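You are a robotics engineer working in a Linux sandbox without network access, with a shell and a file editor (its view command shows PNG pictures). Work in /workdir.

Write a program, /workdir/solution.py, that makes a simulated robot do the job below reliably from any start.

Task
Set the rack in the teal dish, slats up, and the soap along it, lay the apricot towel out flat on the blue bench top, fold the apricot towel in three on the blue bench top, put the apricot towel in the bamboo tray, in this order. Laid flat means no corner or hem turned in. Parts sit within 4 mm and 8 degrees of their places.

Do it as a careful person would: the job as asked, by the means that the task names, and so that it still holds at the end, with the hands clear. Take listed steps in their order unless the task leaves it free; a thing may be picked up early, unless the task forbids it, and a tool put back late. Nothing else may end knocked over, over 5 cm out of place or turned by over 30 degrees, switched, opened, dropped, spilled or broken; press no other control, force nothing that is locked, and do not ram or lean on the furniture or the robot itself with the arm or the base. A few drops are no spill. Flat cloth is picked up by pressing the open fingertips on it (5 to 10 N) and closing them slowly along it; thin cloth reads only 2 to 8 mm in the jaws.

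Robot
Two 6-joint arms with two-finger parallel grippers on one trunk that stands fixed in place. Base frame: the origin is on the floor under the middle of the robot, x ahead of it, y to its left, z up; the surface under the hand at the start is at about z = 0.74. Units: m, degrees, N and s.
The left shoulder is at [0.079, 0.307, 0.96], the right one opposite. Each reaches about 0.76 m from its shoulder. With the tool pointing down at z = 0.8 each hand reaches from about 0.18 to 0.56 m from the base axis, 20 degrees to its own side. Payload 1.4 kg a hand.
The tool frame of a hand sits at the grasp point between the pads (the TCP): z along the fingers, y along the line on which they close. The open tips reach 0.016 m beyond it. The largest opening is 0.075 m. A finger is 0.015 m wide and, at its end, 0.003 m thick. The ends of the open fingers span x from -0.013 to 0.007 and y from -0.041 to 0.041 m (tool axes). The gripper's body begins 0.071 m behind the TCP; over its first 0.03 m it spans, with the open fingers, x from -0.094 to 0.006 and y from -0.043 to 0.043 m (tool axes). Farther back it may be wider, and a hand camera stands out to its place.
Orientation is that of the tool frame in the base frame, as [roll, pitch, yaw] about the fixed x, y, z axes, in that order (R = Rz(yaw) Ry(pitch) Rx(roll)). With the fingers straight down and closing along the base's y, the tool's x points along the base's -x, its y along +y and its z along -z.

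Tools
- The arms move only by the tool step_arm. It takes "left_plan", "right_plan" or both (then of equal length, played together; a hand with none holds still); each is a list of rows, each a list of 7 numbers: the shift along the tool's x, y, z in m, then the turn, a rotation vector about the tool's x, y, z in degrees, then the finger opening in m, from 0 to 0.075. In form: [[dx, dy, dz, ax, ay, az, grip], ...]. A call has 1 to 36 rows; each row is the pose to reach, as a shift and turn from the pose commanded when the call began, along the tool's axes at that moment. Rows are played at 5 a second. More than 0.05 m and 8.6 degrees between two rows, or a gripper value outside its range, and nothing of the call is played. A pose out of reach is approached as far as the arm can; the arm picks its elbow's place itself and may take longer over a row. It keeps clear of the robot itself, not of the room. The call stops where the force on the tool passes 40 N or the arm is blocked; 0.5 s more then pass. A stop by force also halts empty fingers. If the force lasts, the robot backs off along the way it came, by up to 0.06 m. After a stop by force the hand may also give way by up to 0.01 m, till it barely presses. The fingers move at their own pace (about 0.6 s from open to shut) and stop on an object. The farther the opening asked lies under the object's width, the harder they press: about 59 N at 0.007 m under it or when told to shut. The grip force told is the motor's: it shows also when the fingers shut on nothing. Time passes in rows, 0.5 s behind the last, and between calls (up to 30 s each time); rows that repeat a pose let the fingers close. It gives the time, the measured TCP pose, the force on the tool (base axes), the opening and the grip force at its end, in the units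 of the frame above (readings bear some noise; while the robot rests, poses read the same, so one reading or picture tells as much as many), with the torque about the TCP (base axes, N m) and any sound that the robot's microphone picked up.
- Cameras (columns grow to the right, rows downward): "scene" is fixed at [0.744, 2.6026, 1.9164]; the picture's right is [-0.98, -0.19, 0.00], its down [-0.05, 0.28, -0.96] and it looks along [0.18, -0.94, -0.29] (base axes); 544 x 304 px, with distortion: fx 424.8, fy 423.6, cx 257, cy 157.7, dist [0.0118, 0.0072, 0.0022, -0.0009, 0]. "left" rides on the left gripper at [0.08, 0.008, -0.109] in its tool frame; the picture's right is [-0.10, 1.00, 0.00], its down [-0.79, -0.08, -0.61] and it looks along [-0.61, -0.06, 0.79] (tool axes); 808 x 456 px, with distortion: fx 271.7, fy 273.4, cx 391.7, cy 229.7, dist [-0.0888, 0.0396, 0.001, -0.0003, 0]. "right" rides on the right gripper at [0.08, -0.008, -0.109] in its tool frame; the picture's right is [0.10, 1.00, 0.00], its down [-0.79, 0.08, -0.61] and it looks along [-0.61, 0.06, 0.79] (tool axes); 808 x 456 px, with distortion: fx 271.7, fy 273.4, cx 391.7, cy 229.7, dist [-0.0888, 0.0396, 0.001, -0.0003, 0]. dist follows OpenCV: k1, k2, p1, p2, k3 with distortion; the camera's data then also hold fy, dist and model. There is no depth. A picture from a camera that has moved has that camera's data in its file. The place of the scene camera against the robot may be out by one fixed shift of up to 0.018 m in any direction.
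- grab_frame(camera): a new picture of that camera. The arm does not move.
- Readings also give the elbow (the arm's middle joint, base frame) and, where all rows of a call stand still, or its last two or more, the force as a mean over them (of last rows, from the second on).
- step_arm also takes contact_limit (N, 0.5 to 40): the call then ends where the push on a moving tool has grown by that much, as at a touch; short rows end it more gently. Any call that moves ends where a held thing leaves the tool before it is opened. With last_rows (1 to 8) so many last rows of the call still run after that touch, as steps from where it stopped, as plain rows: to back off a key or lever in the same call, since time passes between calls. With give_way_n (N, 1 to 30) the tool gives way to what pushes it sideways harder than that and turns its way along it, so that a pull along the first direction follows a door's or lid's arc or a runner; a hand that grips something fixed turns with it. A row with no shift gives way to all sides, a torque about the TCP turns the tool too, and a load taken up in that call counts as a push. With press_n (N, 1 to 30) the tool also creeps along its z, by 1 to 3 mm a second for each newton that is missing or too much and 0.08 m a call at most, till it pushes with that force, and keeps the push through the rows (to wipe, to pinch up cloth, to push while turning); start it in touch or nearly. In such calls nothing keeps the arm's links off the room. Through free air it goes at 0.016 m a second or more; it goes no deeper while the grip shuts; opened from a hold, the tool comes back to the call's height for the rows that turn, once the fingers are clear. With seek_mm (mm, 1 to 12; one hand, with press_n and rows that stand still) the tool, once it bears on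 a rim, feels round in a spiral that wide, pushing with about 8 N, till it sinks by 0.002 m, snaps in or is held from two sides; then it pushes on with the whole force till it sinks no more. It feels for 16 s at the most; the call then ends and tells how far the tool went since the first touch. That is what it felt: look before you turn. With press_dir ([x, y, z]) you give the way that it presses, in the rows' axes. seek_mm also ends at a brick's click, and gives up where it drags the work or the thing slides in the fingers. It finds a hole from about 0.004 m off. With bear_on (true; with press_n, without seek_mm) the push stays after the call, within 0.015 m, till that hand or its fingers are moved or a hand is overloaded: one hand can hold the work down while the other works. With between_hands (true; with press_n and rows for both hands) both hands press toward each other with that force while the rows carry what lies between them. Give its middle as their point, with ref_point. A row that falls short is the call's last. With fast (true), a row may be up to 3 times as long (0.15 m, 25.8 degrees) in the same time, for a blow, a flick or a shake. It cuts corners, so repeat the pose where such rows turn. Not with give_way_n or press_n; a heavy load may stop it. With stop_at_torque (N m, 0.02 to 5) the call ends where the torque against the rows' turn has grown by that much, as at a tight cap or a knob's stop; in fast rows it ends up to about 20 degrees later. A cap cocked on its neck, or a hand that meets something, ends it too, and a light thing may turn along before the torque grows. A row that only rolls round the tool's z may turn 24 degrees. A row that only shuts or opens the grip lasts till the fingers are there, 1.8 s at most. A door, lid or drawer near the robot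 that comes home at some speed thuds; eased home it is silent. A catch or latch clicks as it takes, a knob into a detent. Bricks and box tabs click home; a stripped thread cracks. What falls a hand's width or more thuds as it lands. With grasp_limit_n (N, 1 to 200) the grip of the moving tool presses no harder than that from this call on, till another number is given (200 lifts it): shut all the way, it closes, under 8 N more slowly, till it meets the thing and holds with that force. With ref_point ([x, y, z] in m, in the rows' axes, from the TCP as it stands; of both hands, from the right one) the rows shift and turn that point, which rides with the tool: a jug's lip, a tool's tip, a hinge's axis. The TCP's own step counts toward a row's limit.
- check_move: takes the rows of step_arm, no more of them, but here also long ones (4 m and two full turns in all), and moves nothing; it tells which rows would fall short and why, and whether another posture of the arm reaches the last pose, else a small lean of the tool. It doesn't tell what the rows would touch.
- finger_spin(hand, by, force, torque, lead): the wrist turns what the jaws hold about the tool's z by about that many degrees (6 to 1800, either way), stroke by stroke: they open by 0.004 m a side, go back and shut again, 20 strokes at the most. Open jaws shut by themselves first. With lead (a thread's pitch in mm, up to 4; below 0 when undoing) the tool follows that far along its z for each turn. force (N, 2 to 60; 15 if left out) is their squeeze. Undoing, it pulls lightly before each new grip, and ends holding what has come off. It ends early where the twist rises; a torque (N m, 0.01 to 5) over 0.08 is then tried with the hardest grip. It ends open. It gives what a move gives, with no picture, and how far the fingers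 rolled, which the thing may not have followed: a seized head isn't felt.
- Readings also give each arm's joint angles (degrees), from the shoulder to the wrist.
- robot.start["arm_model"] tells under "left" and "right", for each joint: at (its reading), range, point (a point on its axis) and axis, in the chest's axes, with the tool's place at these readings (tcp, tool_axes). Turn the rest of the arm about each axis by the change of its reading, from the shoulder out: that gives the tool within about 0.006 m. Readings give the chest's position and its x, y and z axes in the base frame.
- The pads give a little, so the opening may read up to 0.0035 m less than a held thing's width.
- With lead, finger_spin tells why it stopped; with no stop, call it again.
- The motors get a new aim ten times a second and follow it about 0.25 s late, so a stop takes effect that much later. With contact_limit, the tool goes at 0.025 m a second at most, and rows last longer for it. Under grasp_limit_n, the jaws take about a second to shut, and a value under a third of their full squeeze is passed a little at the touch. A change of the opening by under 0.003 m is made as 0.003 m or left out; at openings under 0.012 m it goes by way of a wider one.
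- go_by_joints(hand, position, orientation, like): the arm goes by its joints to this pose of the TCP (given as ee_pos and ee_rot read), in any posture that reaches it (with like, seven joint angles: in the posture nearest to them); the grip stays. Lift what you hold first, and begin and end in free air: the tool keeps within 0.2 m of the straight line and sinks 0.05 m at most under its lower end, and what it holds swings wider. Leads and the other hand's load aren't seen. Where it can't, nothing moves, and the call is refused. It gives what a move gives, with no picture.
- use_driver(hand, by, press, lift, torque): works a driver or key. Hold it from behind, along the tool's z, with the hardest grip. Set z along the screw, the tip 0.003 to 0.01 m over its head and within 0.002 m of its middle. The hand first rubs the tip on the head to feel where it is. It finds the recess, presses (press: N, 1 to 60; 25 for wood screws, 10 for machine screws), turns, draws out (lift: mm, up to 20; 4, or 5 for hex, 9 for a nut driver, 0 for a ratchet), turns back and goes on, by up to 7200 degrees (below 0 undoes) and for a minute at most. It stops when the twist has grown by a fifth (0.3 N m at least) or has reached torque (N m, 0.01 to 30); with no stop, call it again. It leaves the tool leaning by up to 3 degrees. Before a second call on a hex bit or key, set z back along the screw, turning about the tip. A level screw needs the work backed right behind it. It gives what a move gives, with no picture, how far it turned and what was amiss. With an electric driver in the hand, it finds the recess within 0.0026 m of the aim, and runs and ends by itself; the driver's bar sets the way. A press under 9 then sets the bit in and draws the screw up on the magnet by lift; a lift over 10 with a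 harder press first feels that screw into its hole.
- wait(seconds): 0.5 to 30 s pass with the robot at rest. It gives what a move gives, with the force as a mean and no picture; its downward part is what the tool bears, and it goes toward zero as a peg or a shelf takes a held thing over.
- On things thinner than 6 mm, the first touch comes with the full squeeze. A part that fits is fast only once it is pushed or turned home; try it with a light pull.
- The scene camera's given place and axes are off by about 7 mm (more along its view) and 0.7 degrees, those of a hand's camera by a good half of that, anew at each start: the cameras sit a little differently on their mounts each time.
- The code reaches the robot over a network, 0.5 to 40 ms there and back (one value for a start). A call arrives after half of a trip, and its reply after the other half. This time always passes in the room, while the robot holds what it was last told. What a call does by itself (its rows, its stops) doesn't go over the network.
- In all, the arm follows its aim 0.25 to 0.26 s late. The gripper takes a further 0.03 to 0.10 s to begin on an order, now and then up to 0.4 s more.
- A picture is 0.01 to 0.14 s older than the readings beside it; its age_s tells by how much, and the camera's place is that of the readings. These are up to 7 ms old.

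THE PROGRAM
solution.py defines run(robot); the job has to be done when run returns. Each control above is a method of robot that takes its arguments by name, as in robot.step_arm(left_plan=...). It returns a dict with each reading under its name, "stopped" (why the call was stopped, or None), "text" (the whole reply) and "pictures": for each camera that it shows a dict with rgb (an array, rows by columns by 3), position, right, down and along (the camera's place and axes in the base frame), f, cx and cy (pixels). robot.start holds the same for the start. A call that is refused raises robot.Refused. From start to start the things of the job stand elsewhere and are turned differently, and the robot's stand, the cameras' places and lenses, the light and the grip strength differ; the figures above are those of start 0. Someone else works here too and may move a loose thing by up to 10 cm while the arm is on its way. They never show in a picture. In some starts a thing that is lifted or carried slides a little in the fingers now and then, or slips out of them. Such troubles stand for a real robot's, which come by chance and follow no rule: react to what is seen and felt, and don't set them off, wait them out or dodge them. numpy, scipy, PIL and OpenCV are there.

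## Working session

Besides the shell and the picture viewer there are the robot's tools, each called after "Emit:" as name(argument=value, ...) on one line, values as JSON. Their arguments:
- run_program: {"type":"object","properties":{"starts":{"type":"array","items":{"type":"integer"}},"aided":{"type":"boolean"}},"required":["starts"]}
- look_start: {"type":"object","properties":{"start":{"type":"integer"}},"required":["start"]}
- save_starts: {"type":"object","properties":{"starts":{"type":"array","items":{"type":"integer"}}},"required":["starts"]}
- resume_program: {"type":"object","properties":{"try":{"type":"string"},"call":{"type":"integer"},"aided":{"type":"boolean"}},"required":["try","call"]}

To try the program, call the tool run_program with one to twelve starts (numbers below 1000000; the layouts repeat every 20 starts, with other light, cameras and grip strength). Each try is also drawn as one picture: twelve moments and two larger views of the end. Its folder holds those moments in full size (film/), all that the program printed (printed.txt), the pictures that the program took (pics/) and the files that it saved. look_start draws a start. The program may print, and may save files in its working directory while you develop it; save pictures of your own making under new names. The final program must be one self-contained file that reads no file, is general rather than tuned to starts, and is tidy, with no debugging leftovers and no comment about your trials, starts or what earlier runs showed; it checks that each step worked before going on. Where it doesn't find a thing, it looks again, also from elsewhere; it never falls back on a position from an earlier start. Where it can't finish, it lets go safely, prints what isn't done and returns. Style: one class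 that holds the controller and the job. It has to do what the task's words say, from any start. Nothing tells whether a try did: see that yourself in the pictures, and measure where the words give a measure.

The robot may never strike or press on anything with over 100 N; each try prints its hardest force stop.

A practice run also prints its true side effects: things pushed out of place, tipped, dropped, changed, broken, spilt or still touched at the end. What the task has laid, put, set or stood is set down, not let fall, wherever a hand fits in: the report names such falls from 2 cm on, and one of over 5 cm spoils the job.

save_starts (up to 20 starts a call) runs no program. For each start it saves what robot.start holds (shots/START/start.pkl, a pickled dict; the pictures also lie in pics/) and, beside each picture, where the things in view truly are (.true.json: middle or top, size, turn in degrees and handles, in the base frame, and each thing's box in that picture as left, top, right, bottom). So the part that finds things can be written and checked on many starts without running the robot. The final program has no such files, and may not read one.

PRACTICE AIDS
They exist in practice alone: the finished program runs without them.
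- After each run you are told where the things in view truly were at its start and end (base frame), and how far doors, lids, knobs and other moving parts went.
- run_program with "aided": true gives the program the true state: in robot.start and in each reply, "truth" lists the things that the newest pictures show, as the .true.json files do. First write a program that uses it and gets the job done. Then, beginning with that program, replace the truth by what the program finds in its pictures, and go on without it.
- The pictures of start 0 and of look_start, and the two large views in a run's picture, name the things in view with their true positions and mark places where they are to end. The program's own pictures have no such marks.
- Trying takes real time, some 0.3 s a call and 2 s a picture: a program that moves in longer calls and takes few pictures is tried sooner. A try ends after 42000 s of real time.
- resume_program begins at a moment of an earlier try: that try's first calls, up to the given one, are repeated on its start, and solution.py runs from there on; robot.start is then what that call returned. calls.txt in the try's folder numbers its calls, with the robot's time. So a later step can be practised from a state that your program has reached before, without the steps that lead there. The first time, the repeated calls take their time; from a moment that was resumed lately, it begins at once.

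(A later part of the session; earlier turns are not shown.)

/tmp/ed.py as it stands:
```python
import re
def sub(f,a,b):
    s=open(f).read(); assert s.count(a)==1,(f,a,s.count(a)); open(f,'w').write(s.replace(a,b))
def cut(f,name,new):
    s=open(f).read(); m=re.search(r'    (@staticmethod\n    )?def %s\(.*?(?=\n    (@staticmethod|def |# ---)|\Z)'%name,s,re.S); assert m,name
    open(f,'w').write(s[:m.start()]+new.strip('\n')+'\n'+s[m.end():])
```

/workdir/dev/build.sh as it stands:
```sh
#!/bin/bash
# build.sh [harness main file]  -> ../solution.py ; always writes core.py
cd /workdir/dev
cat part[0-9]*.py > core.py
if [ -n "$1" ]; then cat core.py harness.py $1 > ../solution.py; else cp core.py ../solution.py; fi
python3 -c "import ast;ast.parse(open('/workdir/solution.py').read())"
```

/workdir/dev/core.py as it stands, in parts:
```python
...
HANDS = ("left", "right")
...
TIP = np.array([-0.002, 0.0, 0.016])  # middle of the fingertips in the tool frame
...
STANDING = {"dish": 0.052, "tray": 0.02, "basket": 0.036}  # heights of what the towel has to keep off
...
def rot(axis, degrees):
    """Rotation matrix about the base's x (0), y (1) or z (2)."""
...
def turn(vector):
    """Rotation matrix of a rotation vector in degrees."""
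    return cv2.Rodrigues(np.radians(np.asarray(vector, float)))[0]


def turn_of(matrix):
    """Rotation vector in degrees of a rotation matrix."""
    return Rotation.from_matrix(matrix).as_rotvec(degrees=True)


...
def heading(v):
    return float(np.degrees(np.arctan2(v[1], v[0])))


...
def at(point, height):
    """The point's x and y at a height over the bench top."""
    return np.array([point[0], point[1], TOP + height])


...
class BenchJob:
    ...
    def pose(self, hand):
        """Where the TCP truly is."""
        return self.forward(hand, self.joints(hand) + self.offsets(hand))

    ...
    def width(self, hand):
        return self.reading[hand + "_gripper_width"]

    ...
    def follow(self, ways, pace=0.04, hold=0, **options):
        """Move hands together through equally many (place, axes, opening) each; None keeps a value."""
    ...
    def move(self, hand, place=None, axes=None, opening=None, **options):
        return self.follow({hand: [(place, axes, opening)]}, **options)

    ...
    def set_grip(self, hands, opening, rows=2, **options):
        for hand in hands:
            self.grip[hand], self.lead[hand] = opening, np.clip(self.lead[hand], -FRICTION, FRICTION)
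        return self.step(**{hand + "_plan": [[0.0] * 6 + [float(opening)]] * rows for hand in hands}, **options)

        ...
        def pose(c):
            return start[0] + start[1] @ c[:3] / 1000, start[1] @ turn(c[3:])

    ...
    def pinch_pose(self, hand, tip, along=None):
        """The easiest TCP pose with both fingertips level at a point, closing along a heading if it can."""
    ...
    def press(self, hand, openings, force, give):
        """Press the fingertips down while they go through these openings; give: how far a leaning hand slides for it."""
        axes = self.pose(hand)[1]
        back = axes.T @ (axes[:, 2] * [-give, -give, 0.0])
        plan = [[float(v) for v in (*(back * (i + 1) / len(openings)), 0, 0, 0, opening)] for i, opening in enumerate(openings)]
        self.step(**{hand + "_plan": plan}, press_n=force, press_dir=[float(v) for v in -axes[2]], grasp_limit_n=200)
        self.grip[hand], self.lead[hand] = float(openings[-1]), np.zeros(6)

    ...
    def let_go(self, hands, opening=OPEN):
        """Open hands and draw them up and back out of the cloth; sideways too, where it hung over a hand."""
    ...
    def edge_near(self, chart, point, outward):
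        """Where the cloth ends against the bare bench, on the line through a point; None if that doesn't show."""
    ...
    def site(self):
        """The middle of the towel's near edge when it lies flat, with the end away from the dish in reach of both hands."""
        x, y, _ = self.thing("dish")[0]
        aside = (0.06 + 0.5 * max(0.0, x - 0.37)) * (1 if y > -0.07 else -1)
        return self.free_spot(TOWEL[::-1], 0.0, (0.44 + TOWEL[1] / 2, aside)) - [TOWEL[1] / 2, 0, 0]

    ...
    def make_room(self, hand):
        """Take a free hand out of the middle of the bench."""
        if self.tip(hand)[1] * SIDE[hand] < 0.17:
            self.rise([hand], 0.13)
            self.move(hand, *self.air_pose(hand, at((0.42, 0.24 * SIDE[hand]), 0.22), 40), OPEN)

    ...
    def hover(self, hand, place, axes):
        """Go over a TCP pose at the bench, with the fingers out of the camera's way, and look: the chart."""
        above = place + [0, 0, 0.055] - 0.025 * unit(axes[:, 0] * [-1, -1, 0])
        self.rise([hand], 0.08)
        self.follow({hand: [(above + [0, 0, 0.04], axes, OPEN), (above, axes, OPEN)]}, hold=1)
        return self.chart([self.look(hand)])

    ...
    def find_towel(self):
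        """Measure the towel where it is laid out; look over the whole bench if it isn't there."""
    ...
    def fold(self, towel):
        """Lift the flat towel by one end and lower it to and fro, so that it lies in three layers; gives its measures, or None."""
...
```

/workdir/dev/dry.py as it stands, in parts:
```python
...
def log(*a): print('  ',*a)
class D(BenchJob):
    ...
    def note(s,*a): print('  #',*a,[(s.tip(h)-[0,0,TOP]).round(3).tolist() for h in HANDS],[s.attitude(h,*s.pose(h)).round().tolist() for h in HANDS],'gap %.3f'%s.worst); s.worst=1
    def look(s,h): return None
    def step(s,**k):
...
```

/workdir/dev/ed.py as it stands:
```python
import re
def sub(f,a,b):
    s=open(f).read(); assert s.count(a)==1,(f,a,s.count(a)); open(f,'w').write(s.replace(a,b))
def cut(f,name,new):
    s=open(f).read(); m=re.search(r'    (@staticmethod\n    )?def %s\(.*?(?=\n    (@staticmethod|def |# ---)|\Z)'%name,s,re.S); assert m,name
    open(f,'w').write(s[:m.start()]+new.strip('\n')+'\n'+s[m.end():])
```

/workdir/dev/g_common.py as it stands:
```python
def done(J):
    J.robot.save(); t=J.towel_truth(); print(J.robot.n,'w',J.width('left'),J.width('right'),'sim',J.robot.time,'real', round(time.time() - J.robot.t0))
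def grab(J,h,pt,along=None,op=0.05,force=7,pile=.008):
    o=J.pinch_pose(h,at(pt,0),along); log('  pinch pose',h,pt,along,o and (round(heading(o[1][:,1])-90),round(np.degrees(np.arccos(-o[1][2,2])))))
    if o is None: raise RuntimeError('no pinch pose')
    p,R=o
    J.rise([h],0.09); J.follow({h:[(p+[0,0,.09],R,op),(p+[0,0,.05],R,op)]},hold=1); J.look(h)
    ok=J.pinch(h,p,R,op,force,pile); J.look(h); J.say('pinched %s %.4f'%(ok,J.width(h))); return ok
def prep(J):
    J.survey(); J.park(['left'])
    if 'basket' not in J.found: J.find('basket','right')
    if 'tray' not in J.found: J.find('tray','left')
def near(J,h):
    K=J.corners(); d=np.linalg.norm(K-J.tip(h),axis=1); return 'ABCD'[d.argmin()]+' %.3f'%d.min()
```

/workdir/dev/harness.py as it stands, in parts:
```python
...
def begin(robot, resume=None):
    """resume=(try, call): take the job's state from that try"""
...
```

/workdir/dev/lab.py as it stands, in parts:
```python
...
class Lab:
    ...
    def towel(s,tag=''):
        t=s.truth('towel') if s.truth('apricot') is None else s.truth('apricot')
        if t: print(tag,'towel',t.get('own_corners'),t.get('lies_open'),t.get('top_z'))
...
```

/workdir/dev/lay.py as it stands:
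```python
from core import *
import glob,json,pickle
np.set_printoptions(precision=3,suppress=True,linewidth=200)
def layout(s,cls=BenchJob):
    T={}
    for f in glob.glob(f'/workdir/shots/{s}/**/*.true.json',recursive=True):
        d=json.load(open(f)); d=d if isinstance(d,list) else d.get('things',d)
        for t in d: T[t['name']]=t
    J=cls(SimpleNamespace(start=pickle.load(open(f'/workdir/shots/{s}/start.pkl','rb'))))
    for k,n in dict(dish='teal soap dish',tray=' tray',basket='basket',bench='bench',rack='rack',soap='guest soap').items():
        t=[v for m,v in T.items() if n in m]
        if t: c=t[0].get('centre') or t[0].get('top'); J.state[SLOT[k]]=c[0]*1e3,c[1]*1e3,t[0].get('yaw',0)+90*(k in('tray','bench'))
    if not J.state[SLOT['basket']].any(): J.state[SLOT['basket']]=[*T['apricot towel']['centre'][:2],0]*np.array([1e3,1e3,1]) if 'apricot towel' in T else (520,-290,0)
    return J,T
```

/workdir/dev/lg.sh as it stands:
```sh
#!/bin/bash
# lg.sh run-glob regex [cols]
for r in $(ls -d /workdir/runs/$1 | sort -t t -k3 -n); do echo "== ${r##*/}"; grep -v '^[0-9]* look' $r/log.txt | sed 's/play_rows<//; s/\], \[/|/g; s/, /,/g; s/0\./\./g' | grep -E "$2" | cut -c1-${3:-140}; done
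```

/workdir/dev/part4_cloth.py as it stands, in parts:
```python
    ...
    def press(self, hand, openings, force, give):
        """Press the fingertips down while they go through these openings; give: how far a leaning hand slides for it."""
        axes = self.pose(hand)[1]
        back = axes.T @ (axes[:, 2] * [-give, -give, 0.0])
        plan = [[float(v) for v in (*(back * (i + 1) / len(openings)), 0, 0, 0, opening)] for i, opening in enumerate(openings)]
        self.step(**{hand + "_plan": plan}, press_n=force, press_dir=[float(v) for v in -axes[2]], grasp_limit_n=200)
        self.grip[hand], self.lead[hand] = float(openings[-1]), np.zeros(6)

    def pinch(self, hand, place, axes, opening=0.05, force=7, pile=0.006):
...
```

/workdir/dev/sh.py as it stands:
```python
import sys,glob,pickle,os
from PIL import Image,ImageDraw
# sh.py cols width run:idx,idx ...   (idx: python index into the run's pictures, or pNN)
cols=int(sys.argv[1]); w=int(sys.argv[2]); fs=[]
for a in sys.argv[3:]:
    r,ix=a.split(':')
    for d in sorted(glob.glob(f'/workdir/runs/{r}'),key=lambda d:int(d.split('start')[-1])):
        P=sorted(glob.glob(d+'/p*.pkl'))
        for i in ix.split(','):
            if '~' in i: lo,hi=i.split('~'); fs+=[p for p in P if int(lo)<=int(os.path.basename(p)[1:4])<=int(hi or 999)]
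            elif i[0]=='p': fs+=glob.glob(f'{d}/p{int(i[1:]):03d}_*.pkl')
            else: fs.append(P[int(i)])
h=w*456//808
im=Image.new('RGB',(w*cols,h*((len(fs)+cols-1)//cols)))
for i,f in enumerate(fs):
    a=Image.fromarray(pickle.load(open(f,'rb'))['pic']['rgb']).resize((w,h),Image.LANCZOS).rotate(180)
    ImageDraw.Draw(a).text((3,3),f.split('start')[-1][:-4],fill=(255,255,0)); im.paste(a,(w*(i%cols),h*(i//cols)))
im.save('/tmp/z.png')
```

```bash
cd /workdir/dev; ./lg.sh '031*' '##|FOLD|TRAY|carry_stack' 210 | tail -32 | cut -c1-210; python3 sh.py 4 400 '031*:204~999'
```

```text
  ## stroke 188 LA30 RB17 [[491,-7,272|704,-122,266|767,130,3|511,174,3]] box [[487,-18|704,-122|767,130|511,174]] top 290 .55
  ## stroke 189 LA29 RB17 [[501,70,418|675,-104,392|668,-71,3|487,113,24]] box [[486,105|662,-110|687,-101|487,113]] top 439 .1
  ## stroke 190 LA25 RB25 [[568,150,468|632,-77,466|661,-90,68|570,149,66]] box [[558,147|647,-98|661,-90|575,150]] top 486 .1
  ## stroke 191 LA23 RB13 [[619,161,444|685,-60,436|712,-57,37|619,178,44]] box [[608,158|679,-71|712,-57|624,177]] top 461 .11
  ## stroke 192 LA31 RB40 [[480,133,312|520,-110,276|643,-94,3|616,169,3]] box [[481,140|502,-119|643,-94|616,169]] top 328 .37
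  ## stroke 193 LA25 RB26 [[615,158,160|656,-78,130|649,-95,3|608,167,3]] box [[485,141|518,-119|678,-77|608,167]] top 176 .37
  ## stroke 194 LA31 RB19 [[496,131,37|531,-112,17|648,-95,3|609,167,3]] box [[485,141|518,-119|648,-100|609,167]] top 53 .34
  ## stroke 196 [[472,128,32|528,-114,23|648,-95,3|609,167,3]] box [[472,128|518,-120|648,-100|609,167]] top 46 .35
  ## inspect0 199 mid [.566 .024] yaw 11 span .281 depth .157 ext [.164 .286] area .0418 diag .300 flat False TRUE .35 top 46 diag 285 293 [[473,127,32|529,-115,23|649,-96,3|610,166,3]] 
  ## inspect 202 mid [.563 .024] yaw 6 span .282 depth .152 ext [.156 .287] area .0403 diag .298 flat False TRUE .35 top 46 diag 285 293 [[472,127,32|528,-115,23|648,-96,3|609,166,3]] 
FOLDED True
  ## stack 210 .0046 LD71 [[455,136,35|527,-100,24|650,-80,3|605,181,3]] .35
211 386.9 sweep<carry_stack<put_in_tray 19 L[.563 .036 .305] w.0046 F[-3.5,3.6,-3.9] 
  ## lifted 211 LA98 [[495,33,234|582,29,47|545,65,3|635,75,128]] .12
212 392.8 sweep<carry_stack<put_in_tray 27 L[.666 .466 .308] w.0043 F[-3.0,-1.1,-2.3] 
  ## over tray 212 LA95 [[641,386,262|696,424,52|673,346,3|674,523,127]] .12
214 399.4 sweep<carry_stack<put_in_tray 30 L[.415 .46  .026] w.0043 F[.1,-.3,2.8] 
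  ## down 214 50 LA100 [[428,361,8|681,406,13|675,339,3|554,502,8]] box [[400,495|428,361|689,318|652,548]] top 52 .41
216 404.6 sweep<carry_stack<put_in_tray 23 L[.662 .472 .305] w.0043 F[-5.3,-1.6,-3.3] 
  ## over tray 216 LA94 [[636,392,262|683,434,47|668,352,3|666,536,125]] .12
218 411.5 sweep<carry_stack<put_in_tray 32 L[.409 .465 .023] w.0043 F[-1.4,-.7,2.2] 
  ## down 218 50 LA61 [[421,406,8|666,419,15|652,352,3|569,524,8]] box [[394,498|420,389|662,319|644,560]] top 48 .39
220 416.9 sweep<carry_stack<put_in_tray 24 L[.658 .472 .296] w.0043 F[-.4,-.4,-1.2] 
  ## over tray 220 LA80 [[626,416,247|693,437,35|652,352,3|662,536,116]] .13
222 423.7 sweep<carry_stack<put_in_tray 31 L[.42  .474 .022] w.0043 F[-4.6,-2.7,1.4] 
  ## down 222 0 LA61 [[426,414,8|678,430,12|642,352,3|561,520,8]] box [[413,514|424,397|656,321|656,558]] top 48 .39
224 428.9 sweep<carry_stack<put_in_tray 23 L[.662 .469 .294] w.0043 F[-7.0,-2.3,-4.0] 
  ## over tray 224 LA85 [[627,406,247|695,439,35|643,352,3|667,532,113]] .13
226 435.9 sweep<carry_stack<put_in_tray 32 L[.418 .473 .021] w.0043 F[-2.5,-1.6,3.9] 
  ## down 226 50 LA61 [[408,413,9|660,439,12|634,352,3|550,527,8]] box [[401,502|411,400|650,328|635,568]] top 47 .39
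  ## inspect 236 mid [.52  .454] yaw 1 span .230 depth .264 ext [.277 .258] area .0481 diag .303 flat False TRUE .42 top 46 diag 234 140 [[407,416,8|659,439,12|633,352,3|549,527,8]] 
TRAY False
```

View /tmp/z.png

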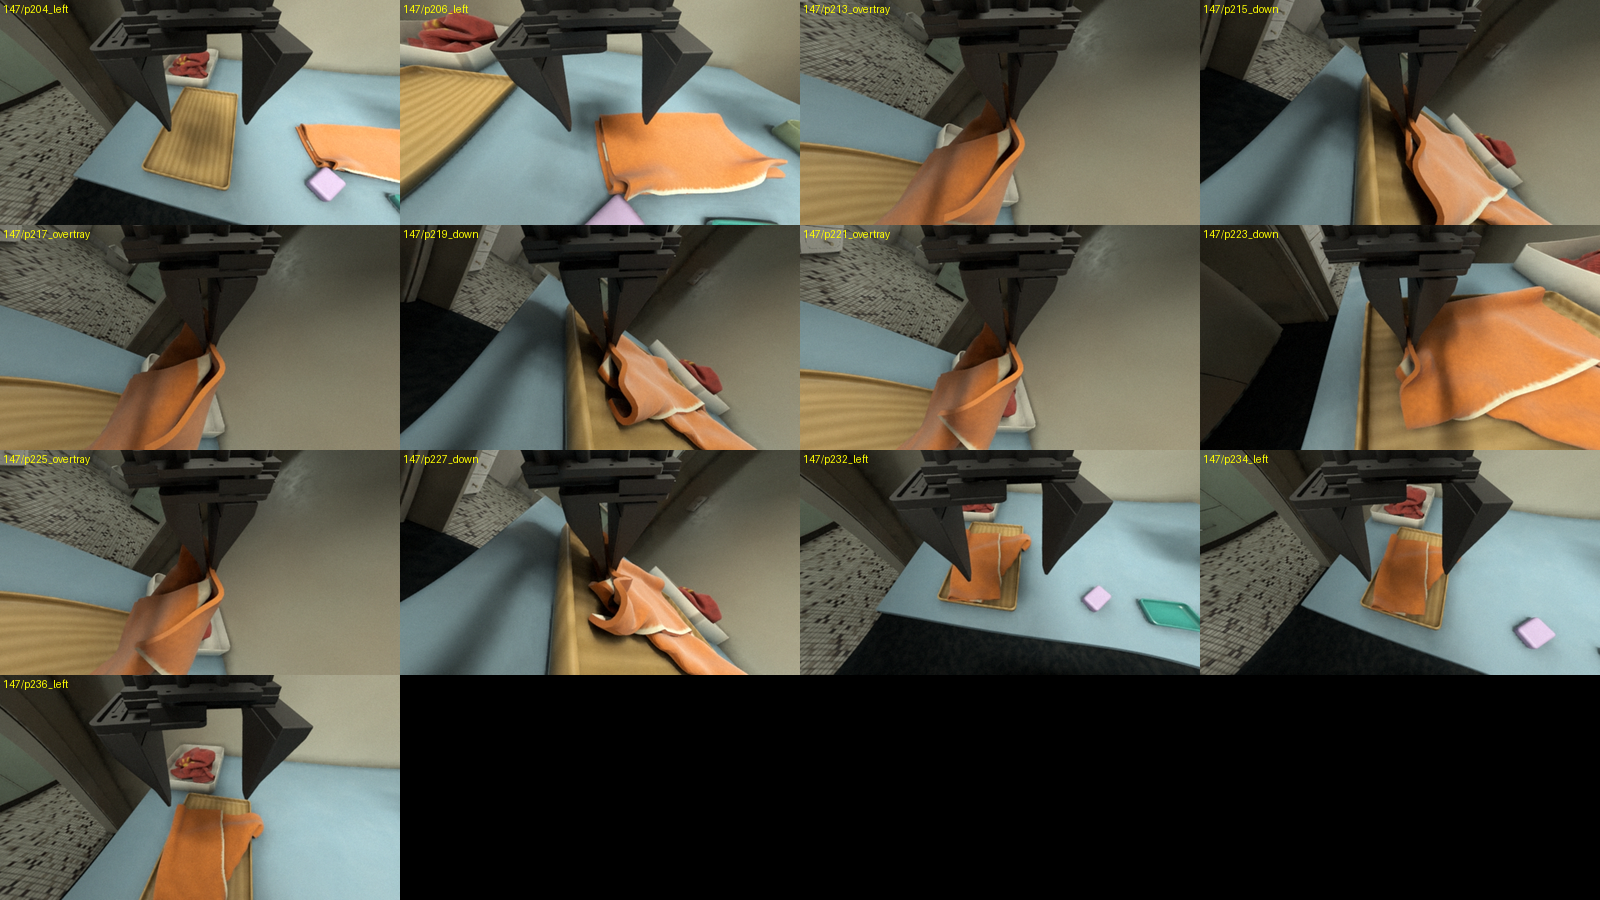

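```bash
cd /workdir/dev; ./lg.sh '031*' '^(20[3-9]|210) ' 120; cat > /tmp/m.py <<'E'
def trial(J,towel,lean0,lean1,opening,outside,slide,aside,force=9):
    hand='left'; end=towel.middle+towel.across*towel.span/2+aside*towel.ahead
    def pose_for(end):
        s,c=np.sin(np.radians(lean0)),np.cos(np.radians(lean0))
        tip=at(end+(outside-opening/2*c)*towel.across,opening/2*s)
        axes=turn(-lean0*towel.ahead)@J.pinch_pose(hand,tip,heading(towel.across))[1]
        return tip-axes@TIP,axes
    level=J.pinch_pose(hand,end,heading(towel.across))
    e=J.edge_near(J.hover(hand,level[0]+[0,0,.02],level[1]),end,towel.across); log('  ## edge',e,end)
    end=end if e is None else e
    place,axes=pose_for(end)
    J.move(hand,place+[0,0,.03],axes,opening,pace=.015); J.move(hand,place+[0,0,.012+.015*(lean0==0)],axes,opening,pace=.015,hold=1)
    for k in range(2):
        J.press(hand,[opening]*8,force,0.0 if k else .01)
        if J.tip(hand)[2]<(place+axes@TIP)[2]+.004+.012*(lean0==0): break
    axes=J.pose(hand)[1]
    ws=[*[opening]*(4 if slide else 0),*np.arange(opening-.005,.0115,-.005),0.0]; rows=[]
    for i,w in enumerate(ws):
        t=(i+1)/len(ws); R=turn(-(lean1-lean0)*t*towel.ahead)
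        d=-slide*min(1,(i+1)/4)*towel.across-.02*t*(axes[:,2]@towel.ahead)*towel.ahead+axes@TIP-R@axes@TIP
        rows.append([float(v) for v in (*(axes.T@d),*turn_of(axes.T@R@axes),w)])
    J.step(left_plan=rows,press_n=force,press_dir=[float(v) for v in -axes[2]],grasp_limit_n=200); J.grip[hand]=0.0; J.lead[hand]=np.zeros(6)
    p0,a0=J.pose(hand)
    J.move(hand,p0+[0,0,.035],pace=.015); J.move(hand,p0+[0,0,.09]-.035*towel.across,pace=.02,hold=1)
    J.look(hand); J.note('TRIAL',lean0,lean1,J.width(hand))
    J.follow({hand:[(p0+[0,0,.03]+.005*towel.across,None,None),(at(end-.02*towel.across,.014)-a0@TIP,None,None)]},pace=.015)
    J.let_go([hand],.035); J.note('back')
def main(J):
    J.let_go(HANDS,0.05); J.note('flat'); STANDING["rack"]=0.0; site=J.site(); J.site=site.copy
    t=J.find_towel()
    f=J.fold(t); log('FOLDED',f is not None)
    if f is None: return
    J.make_room('right')
    for v in [(15,45,.05,.008,0,0),(35,35,.04,.008,.02,0),(20,20,.05,.008,0,0),(15,45,.05,.008,0,0),(35,35,.04,.008,.02,0),(0,0,.06,-.006,0,0)]:
        trial(J,f,*v)
def run(robot):
    J = begin(robot,('021_start147',160))
    for k in ('FOLD','ROLL','END','LIMIT','ROUNDS'): J.__dict__.pop(k,None)
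    J.SNAP={}; J.clamp=dict.fromkeys(HANDS); J.hold=dict.fromkeys(HANDS,'flat')
    try: main(J)
    except Exception: print(traceback.format_exc()[-600:])
    done(J)
E
cat g_common.py /tmp/m.py > m.py; ./build.sh m.py; cat dry.py | head -40
```

```text
== 031_start147
203 371.7 views_of<put_in_tray 18 L[.383 .407 .22 ] w.0746 F[2.4,.7,.5] 
205 374.6 hover<take_stack 11 L[.522 .148 .082] w.0746 F[.0,.6,1.5] 
207 376.2 move<pinch 4 L[.547 .15  .037] w.0597 F[-7.2,1.4,1.1] 
208 378.5 press<pinch<take_stack<put_in_tray 8 L[.55  .149 .01 ] w.0597 F[4.7,-1.6,.1] 
209 381.4 press<pinch<take_stack<put_in_tray 9 L[.556 .141 .007] w.0132 F[1.4,-1.3,1.8] stopped in row 8 (left hand): th
210 382.6 move<pinch 3 L[.553 .142 .033] w.0046 F[-.4,.4,-1.9] 
# kinematic dry run of an experiment: dry.py file layout
from lay import *
import guard,traceback,sys
def log(*a): print('  ',*a)
class D(BenchJob):
    worst=1
    def note(s,*a): print('  #',*a,[(s.tip(h)-[0,0,TOP]).round(3).tolist() for h in HANDS],[s.attitude(h,*s.pose(h)).round().tolist() for h in HANDS],'gap %.3f'%s.worst); s.worst=1
    def look(s,h): return None
    def step(s,**k):
        P={h:s.read_pose(h) for h in HANDS}; n=max(len(k.get(h+'_plan',[])) for h in HANDS)
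        g,who=min(guard.gap(*[(P[h][0]+P[h][1]@k[h+'_plan'][i][:3],P[h][1]@turn(k[h+'_plan'][i][3:6])) if h+'_plan' in k else P[h] for h in HANDS],True) for i in range(n))
        s.worst=min(s.worst,g); s.rows=getattr(s,'rows',0)+n+2.5
        if g<.012: print('   GUARD',round(g,3),[int(w) for w in who],[f.name for f in traceback.extract_stack()[-6:-2]])
        for h in HANDS:
            if h+'_plan' in k:
                p0,r0=s.read_pose(h); worst=99; low=1
                for r in k[h+'_plan']:
                    p,R=p0+r0@r[:3],r0@turn(r[3:6]); q,st=s.inverse(h,p,R); worst=min(worst,(q-JOINT_LOW).min(),(JOINT_HIGH-q).min(),(FULL_STRETCH-st)*1e3)
                    c=p+R@CAMERA_BODY; low=min(low,c[2]-TOP-s.obstacle_height(c,.025))
                if worst<1: print('   SHORT',h,round(worst,1),q.round(),[f.name for f in traceback.extract_stack()[-6:-2]])
                if low<.025: print('   CAMERA',h,round(low,3),[f.name for f in traceback.extract_stack()[-6:-2]])
                if 'press_n' in k: p=p-[0,0,min(.03,s.tip(h)[2]-TOP-.003)]
                s.reading[h+'_ee_pos']=p; s.reading[h+'_ee_rot']=Rotation.from_matrix(R).as_euler('xyz',degrees=True); s.reading[h+'_gripper_width']=max(r[6],.003); s.lead[h]=np.zeros(6)
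if __name__=='__main__':
    exec(open(sys.argv[1]).read()); snap=lambda J,h,t:J.note(t)
    J,T=layout(7,D); J.corners=lambda:np.array([[495,-174,748],[754,-189,743],[754,258,743],[506,256,744]])/1e3
    J.follow({h:[(*J.air_pose(h,at((.52,.04+.19*SIDE[h]),.02)),0.)] for h in HANDS}); main(J); print('sim',J.rows/5)
```

```bash
cd /workdir/dev; grep -h "stopped in" ../runs/031*/log.txt | cut -c1-260; echo; grep -h "stopped" ../runs/0[12]*/log.txt | sed 's/^[0-9]* [0-9.]* //' | awk '{w=$1; sub(/.*stopped/,"stopped"); gsub(/[0-9.]+/,"N"); print substr(w,1,30), $0}' | sort | uniq -c | sort -rn | head -20
```

```text
209 381.4 press<pinch<take_stack<put_in_tray 9 L[0.556 0.141 0.007] w0.0132 F[1.4, -1.3, 1.8] stopped in row 8 (left hand): the held thing left the tool; the commanded pose is now the 

     12 play_rows<move<pinch stopped in row N (right hand): the force on the tool changed
      4 press<pinch<take_from_basket stopped in row N (right hand): the held thing left the tool;
      4 play_rows<move<pinch stopped in row N (right hand): the held thing left the tool;
      3 press<pinch<take_from_basket<s stopped in row N (right hand): the held thing left the tool; the commanded pose is now the
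      3 play_rows<sweep stopped in row N (right hand): the held thing left the tool;
      3 play_rows<move<pinch stopped in row N (right hand): the held thing left the tool; the commanded pose is now the
      2 play_rows<sweep<lay_down<sprea stopped in row N (right hand): the held thing left the tool; the commanded pose is now th
      2 play_rows<move<sight_corner stopped in row N (right hand): the force on the tool passed 
      1 press<pinch<take_from_basket<s stopped in row N (right hand): the held thing left the tool;
      1 press<pinch<take_corner<find_s stopped in row N (left hand): the held thing left the tool; the commanded pose is now the 
      1 play_rows<sweep<turn_line<hand stopped in row N (left hand): the held thing left the tool; the commanded pose is now the 
      1 play_rows<sweep<turn_line<hand stopped in row N (left hand): the arm was blocked; the comm
      1 play_rows<sweep<turn_line<find stopped in row N (right hand): the held thing left the tool; the commanded pose is now th
      1 play_rows<sweep<lay_flap<sprea stopped in row N (right hand): the arm was blocked; the com
      1 play_rows<sweep<lay_down<sprea stopped in row N (right hand): the held thing left the tool;
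      1 play_rows<sweep<hand_over stopped in row N (left hand): the arm was blocked; the comm
      1 play_rows<sweep stopped in row N (right hand): the arm was blocked; the com
      1 play_rows<move<pinch stopped in row N (left hand): the held thing left the tool; the commanded pose is now the 
      1 play_rows<move<pinch stopped in row N (left hand): the held thing left the tool; 
      1 play_rows<move<pinch stopped in row N (left hand): the force on the tool changed 
```

```bash
cd /workdir/dev; python3 - <<'E'
from ed import *
sub('part4_cloth.py','''        self.step(**{hand + "_plan": plan}, press_n=force, press_dir=[float(v) for v in -axes[2]], grasp_limit_n=200)
        self.grip[hand], self.lead[hand] = float(openings[-1]), np.zeros(6)
''','''        if self.step(**{hand + "_plan": plan}, press_n=force, press_dir=[float(v) for v in -axes[2]], grasp_limit_n=200):
            self.set_grip([hand], openings[-1])
        self.grip[hand], self.lead[hand] = float(openings[-1]), np.zeros(6)
''')
sub('/tmp/m.py','''    J.step(left_plan=rows,press_n=force,press_dir=[float(v) for v in -axes[2]],grasp_limit_n=200); J.grip''','''    if J.step(left_plan=rows,press_n=force,press_dir=[float(v) for v in -axes[2]],grasp_limit_n=200): J.set_grip([hand],0.0)
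    J.grip''')
E
cat g_common.py /tmp/m.py > m.py; ./build.sh m.py
cat > /tmp/d5.py <<'E'
from dry import *
src=open('/tmp/m.py').read(); exec(src[:src.index('def main')])
J,T=layout(7,D); J.hover=lambda h,p,a:J.move(h,p+[0,0,.055],a); J.edge_near=lambda *a:None
a=rot(2,10); t=SimpleNamespace(middle=at((.563,.024),0),ahead=a[:,0],across=a[:,1],span=.282)
for v in [(15,45,.05,.008,0,0),(35,35,.04,.008,.02,0),(0,0,.06,-.006,0,0)]: trial(J,t,*v)
E
PYTHONPATH=$PYTHONPATH:. python3 /tmp/d5.py
```

```text
   SHORT left -3.4 [14. 75. 20. 83. 92. 29.] ['trial', '<lambda>', 'move', 'follow']
     ## edge None [0.539 0.163 0.74 ]
  # TRIAL 15 45 0.003 [[0.543, 0.112, 0.1], [0.345, -0.189, 0.2]] [[33.0, 45.0, -32.0], [-1.0, -21.0, 0.0]] gap 0.195
  # back [[0.506, 0.174, 0.106], [0.345, -0.189, 0.2]] [[31.0, 42.0, -34.0], [-1.0, -21.0, 0.0]] gap 0.338
   SHORT left -3.4 [14. 75. 20. 83. 92. 29.] ['trial', '<lambda>', 'move', 'follow']
     ## edge None [0.539 0.163 0.74 ]
  # TRIAL 35 35 0.003 [[0.544, 0.103, 0.1], [0.345, -0.189, 0.2]] [[26.0, 36.0, -25.0], [-1.0, -21.0, 0.0]] gap 0.264
  # back [[0.507, 0.174, 0.11], [0.345, -0.189, 0.2]] [[25.0, 31.0, -27.0], [-1.0, -21.0, 0.0]] gap 0.304
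   SHORT left -3.4 [14. 75. 20. 83. 92. 29.] ['trial', '<lambda>', 'move', 'follow']
     ## edge None [0.539 0.163 0.74 ]
   SHORT left 1.0 [19. 67. 42. 62. 95. 29.] ['<module>', 'trial', 'move', 'follow']
   SHORT left -4.2 [22. 76. 14. 83. 95. 32.] ['<module>', 'trial', 'move', 'follow']
  # TRIAL 0 0 0.003 [[0.536, 0.096, 0.086], [0.345, -0.189, 0.2]] [[7.0, 33.0, 5.0], [-1.0, -21.0, 0.0]] gap 0.190
   SHORT left 1.0 [17. 67. 49. 57. 94. 27.] ['<module>', 'trial', 'follow']
  # back [[0.506, 0.162, 0.112], [0.345, -0.189, 0.2]] [[7.0, 28.0, 4.0], [-1.0, -21.0, 0.0]] gap 0.200
```

Emit:
resume_program(try="021_start147", call=160, aided=true)

```text
start 147: the program ran to its end; ended at 369 s after 44 calls; force stops 0; side effects: none; picture: runs/032_start147/film.png
truly, at the start (base frame, m): teal soap dish middle [0.423, -0.034, 0.748], turned -88.0 degrees; slatted soap rack middle [0.422, -0.153, 0.751], turned 151.0 degrees; lavender guest soap middle [0.438, 0.134, 0.752], turned 132.0 degrees; apricot towel middle [0.521, -0.329, 0.76], its own corners [[0.439, -0.226, 0.769], [0.42, -0.405, 0.747], [0.593, -0.435, 0.782], [0.622, -0.247, 0.747]], 31% lying open; blue bench top top [0.678, 0.12, 0.74], turned -90.0 degrees; guest tray top [0.542, 0.451, 0.745], turned -90.0 degrees; towel basket middle [0.523, -0.33, 0.757], turned -96.0 degrees
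truly, at the end (base frame, m): teal soap dish middle [0.423, -0.034, 0.748], turned -88.0 degrees; slatted soap rack middle [0.413, -0.157, 0.751], turned 146.0 degrees; lavender guest soap middle [0.438, 0.134, 0.752], turned 132.0 degrees; apricot towel middle [0.58, 0.018, 0.75], its own corners [[0.468, 0.116, 0.768], [0.516, -0.136, 0.747], [0.689, -0.02, 0.743], [0.55, 0.195, 0.743]], 45% lying open; blue bench top top [0.678, 0.12, 0.74], turned -90.0 degrees; guest tray top [0.542, 0.451, 0.745], turned -90.0 degrees; towel basket middle [0.522, -0.333, 0.757], turned -96.0 degrees; bamboo tray middle [0.542, 0.451, 0.75], turned -90.0 degrees
204 w 0.0746 0.0749 sim 368.4 real 581
```

```bash
cd /workdir/dev; ./lg.sh '032*' '##|FOLD|TRAY|lead_edge|pinch|pull' 190 | tail -44 | cut -c1-190; python3 sh.py 3 520 '032*:-4,-3,-2,-1'
```

```text
== 032_start147
  ## flat 162 [[495,-174,8|754,-189,3|754,258,3|506,256,4]] .97
  ## inspect0 165 mid [.643 .042] yaw 0 span .435 depth .278 ext [.289 .448] area .1153 diag .505 flat True TRUE .97 top 14 diag 503 509 [[495,-175,8|754,-190,3|754,257,3|506,255,4]] 
  ## inspect 168 mid [.642 .041] yaw 0 span .434 depth .279 ext [.291 .45 ] area .1146 diag .503 flat True TRUE .97 top 14 diag 503 509 [[494,-174,8|753,-189,3|753,258,3|505,256,4]] 
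  ## pulls 168 {'left': None,'right': np.float64(.03)} [[494,-174,8|753,-189,3|753,258,3|505,256,4]] .97
  ## again []
172 312.0 move<pinch 4 L[ .518 -.154  .007] w.0459 F[-5.0,6.5,1.1] 
173 314.1 press<pinch<take_corner<take_end 8 L[ .524 -.161  .005] w.0459 F[2.4,-3.5,5.3] 
174 315.8 press<pinch<take_corner<take_end 6 L[ .523 -.162  .005] w.0036 F[3.4,-3.1,5.3] 
175 316.9 move<pinch 3 L[ .509 -.151  .007] w.0036 F[-1.0,2.6,-.6] 
176 317.6 rise<pull_corner 1 L[ .506 -.148  .018] w.0036 F[-1.8,2.6,-2.1] 
177 319.0 move<pull_corner 4 L[ .499 -.153  .023] w.0036 F[2.4,-2.6,-.1] 
  ## corners [([.744,-.203],122,.08,'B9')]
179 32.5 move<pull_corner 3 L[ .484 -.15   .021] w.0036 F[3.1,-3.7,-1.6] 
  ## corners [([.73,-.205],122,.098,'B9')]
181 322.0 move<pull_corner 3 L[ .469 -.151  .022] w.0036 F[3.3,-3.8,-2.2] 
  ## corners [([.709,-.216],119,.076,'B8')]
  ## again []
185 325.9 move<pinch 4 R[ .694 -.196  .01 ] w.0455 F[-3.4,-.3,1.2] 
186 328.1 press<pinch<take_corner<take_end 8 R[ .7   -.194  .007] w.0455 F[-.5,1.1,6.7] 
187 33.3 press<pinch<take_corner<take_end 6 R[ .7   -.188  .01 ] w.0069 F[1.7,1.2,5.3] 
188 331.4 move<pinch 3 R[ .684 -.193  .011] w.0056 F[.2,.2,.3] 
  ## end 188 .106 [.58 .02 .74] LA21 RB16 [[464,-134,19|685,-207,4|771,209,3|509,246,3]] .95
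189 333.9 sweep<lead_edge<fold 9 L[ .484 -.139  .107] w.0036 F[2.3,-2.4,-1.2] R[ .697 -.16   .11 ] w.0036 F[-.1,.6,-.1] 
  ## stroke 189 LA23 RB17 [[470,-121,99|699,-175,101|762,196,3|499,225,3]] box [[465,-129|699,-175|762,196|499,225]] top 114 .87
190 336.9 sweep<lead_edge<fold 12 L[ .503 -.032  .278] w.0036 F[.9,-.3,-2.0] R[ .696 -.117  .28 ] w.0036 F[5.7,1.1,.9] 
  ## stroke 190 LA23 RB23 [[485,-19,270|693,-133,263|769,106,3|513,154,3]] box [[483,-24|693,-133|769,106|513,154]] top 286 .52
191 339.6 sweep<lead_edge<fold 11 L[.516 .042 .425] w.0036 F[-2.7,.6,-3.9] R[ .666 -.102  .44 ] w.0036 F[-2.4,-1.5,-.4] 
  ## stroke 191 LA21 RB21 [[501,56,417|665,-113,422|699,-129,30|527,62,13]] box [[501,56|698,-129|701,-113|515,65]] top 435 .11
192 343.0 sweep<lead_edge<fold 14 L[.574 .119 .476] w.0036 F[-3.7,.1,-4.5] R[ .632 -.075  .474] w.0036 F[.9,-.3,-1.9] 
  ## stroke 192 LA16 RB11 [[572,134,468|633,-77,463|673,-114,82|609,132,66]] box [[563,131|666,-113|673,-114|611,132]] top 483 .11
193 346.1 sweep<lead_edge<fold 13 L[.624 .132 .447] w.0036 F[-.3,-.3,-.6] R[ .682 -.061  .462] w.0036 F[2.3,1.8,4.6] 
  ## stroke 193 LA16 RB105 [[623,145,438|699,-54,358|678,2,3|552,175,50]] box [[552,175|696,-56|724,-50|630,167]] top 451 .13
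194 35.4 sweep<lead_edge<fold 17 L[.487 .097 .309] w.0036 F[-3.7,.9,-4.0] R[ .538 -.1    .295] w.0033 F[4.3,.8,1.7] 
  ## stroke 194 LA23 RB27 [[483,121,312|531,-104,268|694,-9,3|579,221,3]] box [[481,137|531,-104|710,-1|579,221]] top 326 .43
195 354.1 sweep<lead_edge<fold 16 L[.616 .132 .158] w.0036 F[-4.0,.0,-.2] R[ .665 -.072  .15 ] w.0033 F[-4.2,-2.7,.1] 
  ## stroke 195 LA17 RB23 [[613,149,161|655,-80,130|695,-11,3|556,204,3]] box [[474,105|618,-128|723,2|556,204]] top 177 .38
196 357.7 sweep<lead_edge<fold 15 L[.493 .102 .029] w.0036 F[.7,.2,1.3] R[ .548 -.097  .033] w.0033 F[2.1,.2,1.6] 
  ## stroke 196 LA23 RB25 [[493,126,33|532,-108,16|695,-11,3|556,204,3]] box [[474,105|564,-117|721,0|556,204]] top 48 .44
  ## stroke 198 [[474,125,28|522,-127,7|695,-11,3|556,204,3]] box [[474,125|522,-127|678,-102|556,204]] top 40 .45
  ## inspect0 201 mid [.592 .033] yaw 12 span .305 depth .206 ext [.24  .344] area .0539 diag .311 flat False TRUE .45 top 40 diag 260 332 [[474,124,28|522,-128,7|695,-12,3|556,203,3]] 
  ## inspect 204 mid [.592 .03 ] yaw 14 span .304 depth .201 ext [.229 .345] area .0537 diag .306 flat False TRUE .45 top 40 diag 260 332 [[474,124,28|522,-128,7|695,-12,3|556,203,3]] 
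FOLDED False
```

View /tmp/z.png

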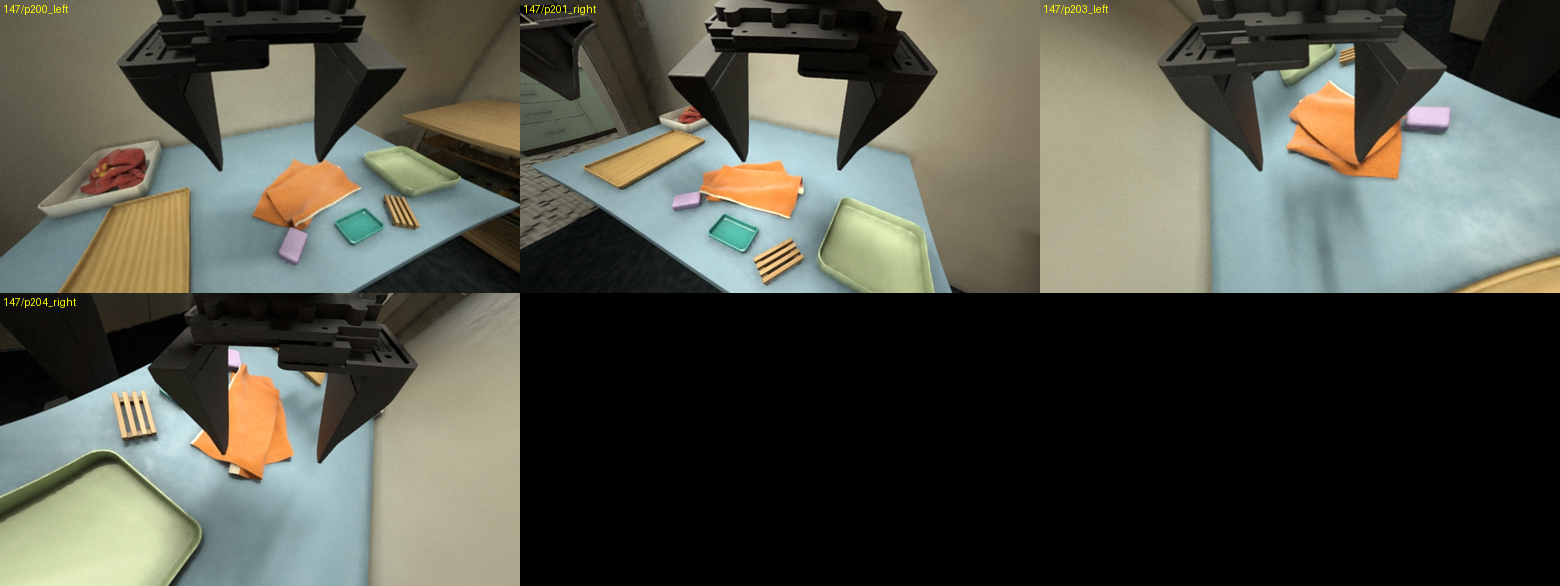

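```bash
cd /workdir/runs/032_start147; ls film pics | tr '\n' ' '; sed -n 186,199p calls.txt | cut -c1-200; grep -E "^19[2-4] " log.txt | cut -c1-400; cd /workdir/dev; for r in 030 031; do ./lg.sh "$r*" 'lead_edge' 150 | head -9; done
```

```text
film: 00_291s.png 01_291s.png 02_306s.png 03_306s.png 04_324s.png 05_324s.png 06_343s.png 07_343s.png 08_361s.png 09_361s.png 10_369s.png 11_369s.png  pics: 198_left.json 198_left.png 199_right.json 199_right.png 201_left.json 201_left.png 202_right.json 202_right.png 206_left.json 206_left.png 213_right.json 213_right.png 215_right.json 215_right.png 217_right.json 217_right.png 220_right.json 220_right.png 238_left.json 238_left.png 239_right.json 239_right.png 241_left.json 241_left.png 242_right.json 242_right.png 186 328.1 s step_arm
187 330.3 s step_arm
188 331.4 s step_arm
189 333.9 s step_arm
190 336.9 s step_arm
191 339.6 s step_arm
192 343.0 s step_arm
193 346.1 s step_arm
194 350.4 s step_arm
195 354.1 s step_arm
196 357.7 s step_arm
197 359.0 s step_arm
198 361.3 s step_arm
199 364.4 s step_arm
192 343.0 play_rows<sweep<lead_edge<fold 14 L[0.574 0.119 0.476] w0.0036 F[-3.7, 0.1, -4.5] R[ 0.632 -0.075  0.474] w0.0036 F[0.9, -0.3, -1.9] 
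193 346.1 play_rows<sweep<lead_edge<fold 13 L[0.624 0.132 0.447] w0.0036 F[-0.3, -0.3, -0.6] R[ 0.682 -0.061  0.462] w0.0036 F[2.3, 1.8, 4.6] 
194 350.4 play_rows<sweep<lead_edge<fold 17 L[0.487 0.097 0.309] w0.0036 F[-3.7, 0.9, -4.0] R[ 0.538 -0.1    0.295] w0.0033 F[4.3, 0.8, 1.7] 
== 030_start147
190 332.3 sweep<lead_edge<fold 10 L[ .485 -.139  .108] w.0036 F[2.2,-2.3,-1.3] R[ .695 -.161  .109] w.0036 F[3.2,1.2,.0] 
192 335.2 sweep<lead_edge<fold 12 L[ .501 -.031  .278] w.0036 F[.3,.6,-1.4] R[ .694 -.118  .278] w.0033 F[-6.2,-2.0,-3.2] 
194 338.0 sweep<lead_edge<fold 11 L[.514 .045 .424] w.0036 F[1.1,-1.4,-.8] R[ .666 -.1    .433] w.0033 F[2.9,.3,.3] 
196 341.4 sweep<lead_edge<fold 14 L[.572 .122 .477] w.0036 F[-.9,-.6,-1.1] R[ .63  -.075  .48 ] w.0033 F[2.6,1.6,.5] 
198 344.6 sweep<lead_edge<fold 13 L[.622 .135 .449] w.0036 F[4.4,-1.3,3.6] R[ .68  -.061  .447] w.0033 F[-.3,.3,.0] 
200 348.3 sweep<lead_edge<fold 16 L[.485 .101 .307] w.0036 F[.8,-.1,.4] R[ .539 -.098  .301] w.0033 F[-2.5,-1.0,-2.8] 
202 352.1 sweep<lead_edge<fold 16 L[.617 .134 .157] w.0036 F[1.9,-.1,1.1] R[ .667 -.069  .156] w.0033 F[-1.8,-.7,-.6] 
204 355.6 sweep<lead_edge<fold 15 L[.496 .102 .03 ] w.0036 F[1.2,.5,.5] R[ .549 -.097  .034] w.0033 F[-1.0,.4,.6] 
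== 031_start147
187 332.6 sweep<lead_edge<fold 10 L[ .499 -.133  .111] w.0053 F[1.5,-.9,-1.6] R[ .706 -.151  .105] w.0053 F[-3.8,-1.1,-.4] 
188 335.5 sweep<lead_edge<fold 12 L[ .515 -.024  .28 ] w.0053 F[-2.3,.1,-3.7] R[ .706 -.109  .277] w.0053 F[-4.7,-2.0,-2.8] 
189 338.5 sweep<lead_edge<fold 11 L[.521 .051 .429] w.0053 F[4.3,-2.5,2.2] R[ .678 -.094  .406] w.0053 F[2.8,1.6,.5] 
190 341.9 sweep<lead_edge<fold 14 L[.572 .126 .477] w.0036 F[-1.6,-.5,-1.3] R[ .629 -.076  .491] w.0053 F[-1.2,-1.4,-.5] 
191 345.3 sweep<lead_edge<fold 14 L[.621 .139 .452] w.0036 F[-6.1,.5,-3.8] R[ .685 -.06   .423] w.0053 F[2.7,.9,.1] 
192 349.0 sweep<lead_edge<fold 16 L[.485 .101 .308] w.0036 F[4.5,-.8,2.4] R[ .537 -.099  .311] w.0053 F[-4.7,-2.9,-3.9] 
193 352.8 sweep<lead_edge<fold 16 L[.617 .133 .155] w.0036 F[1.7,-1.2,.2] R[ .667 -.068  .152] w.0053 F[-1.1,-.4,.0] 
194 356.3 sweep<lead_edge<fold 15 L[.497 .099 .031] w.0036 F[.8,.1,1.0] R[ .54  -.099  .029] w.0053 F[-.3,-.9,.4] 
```

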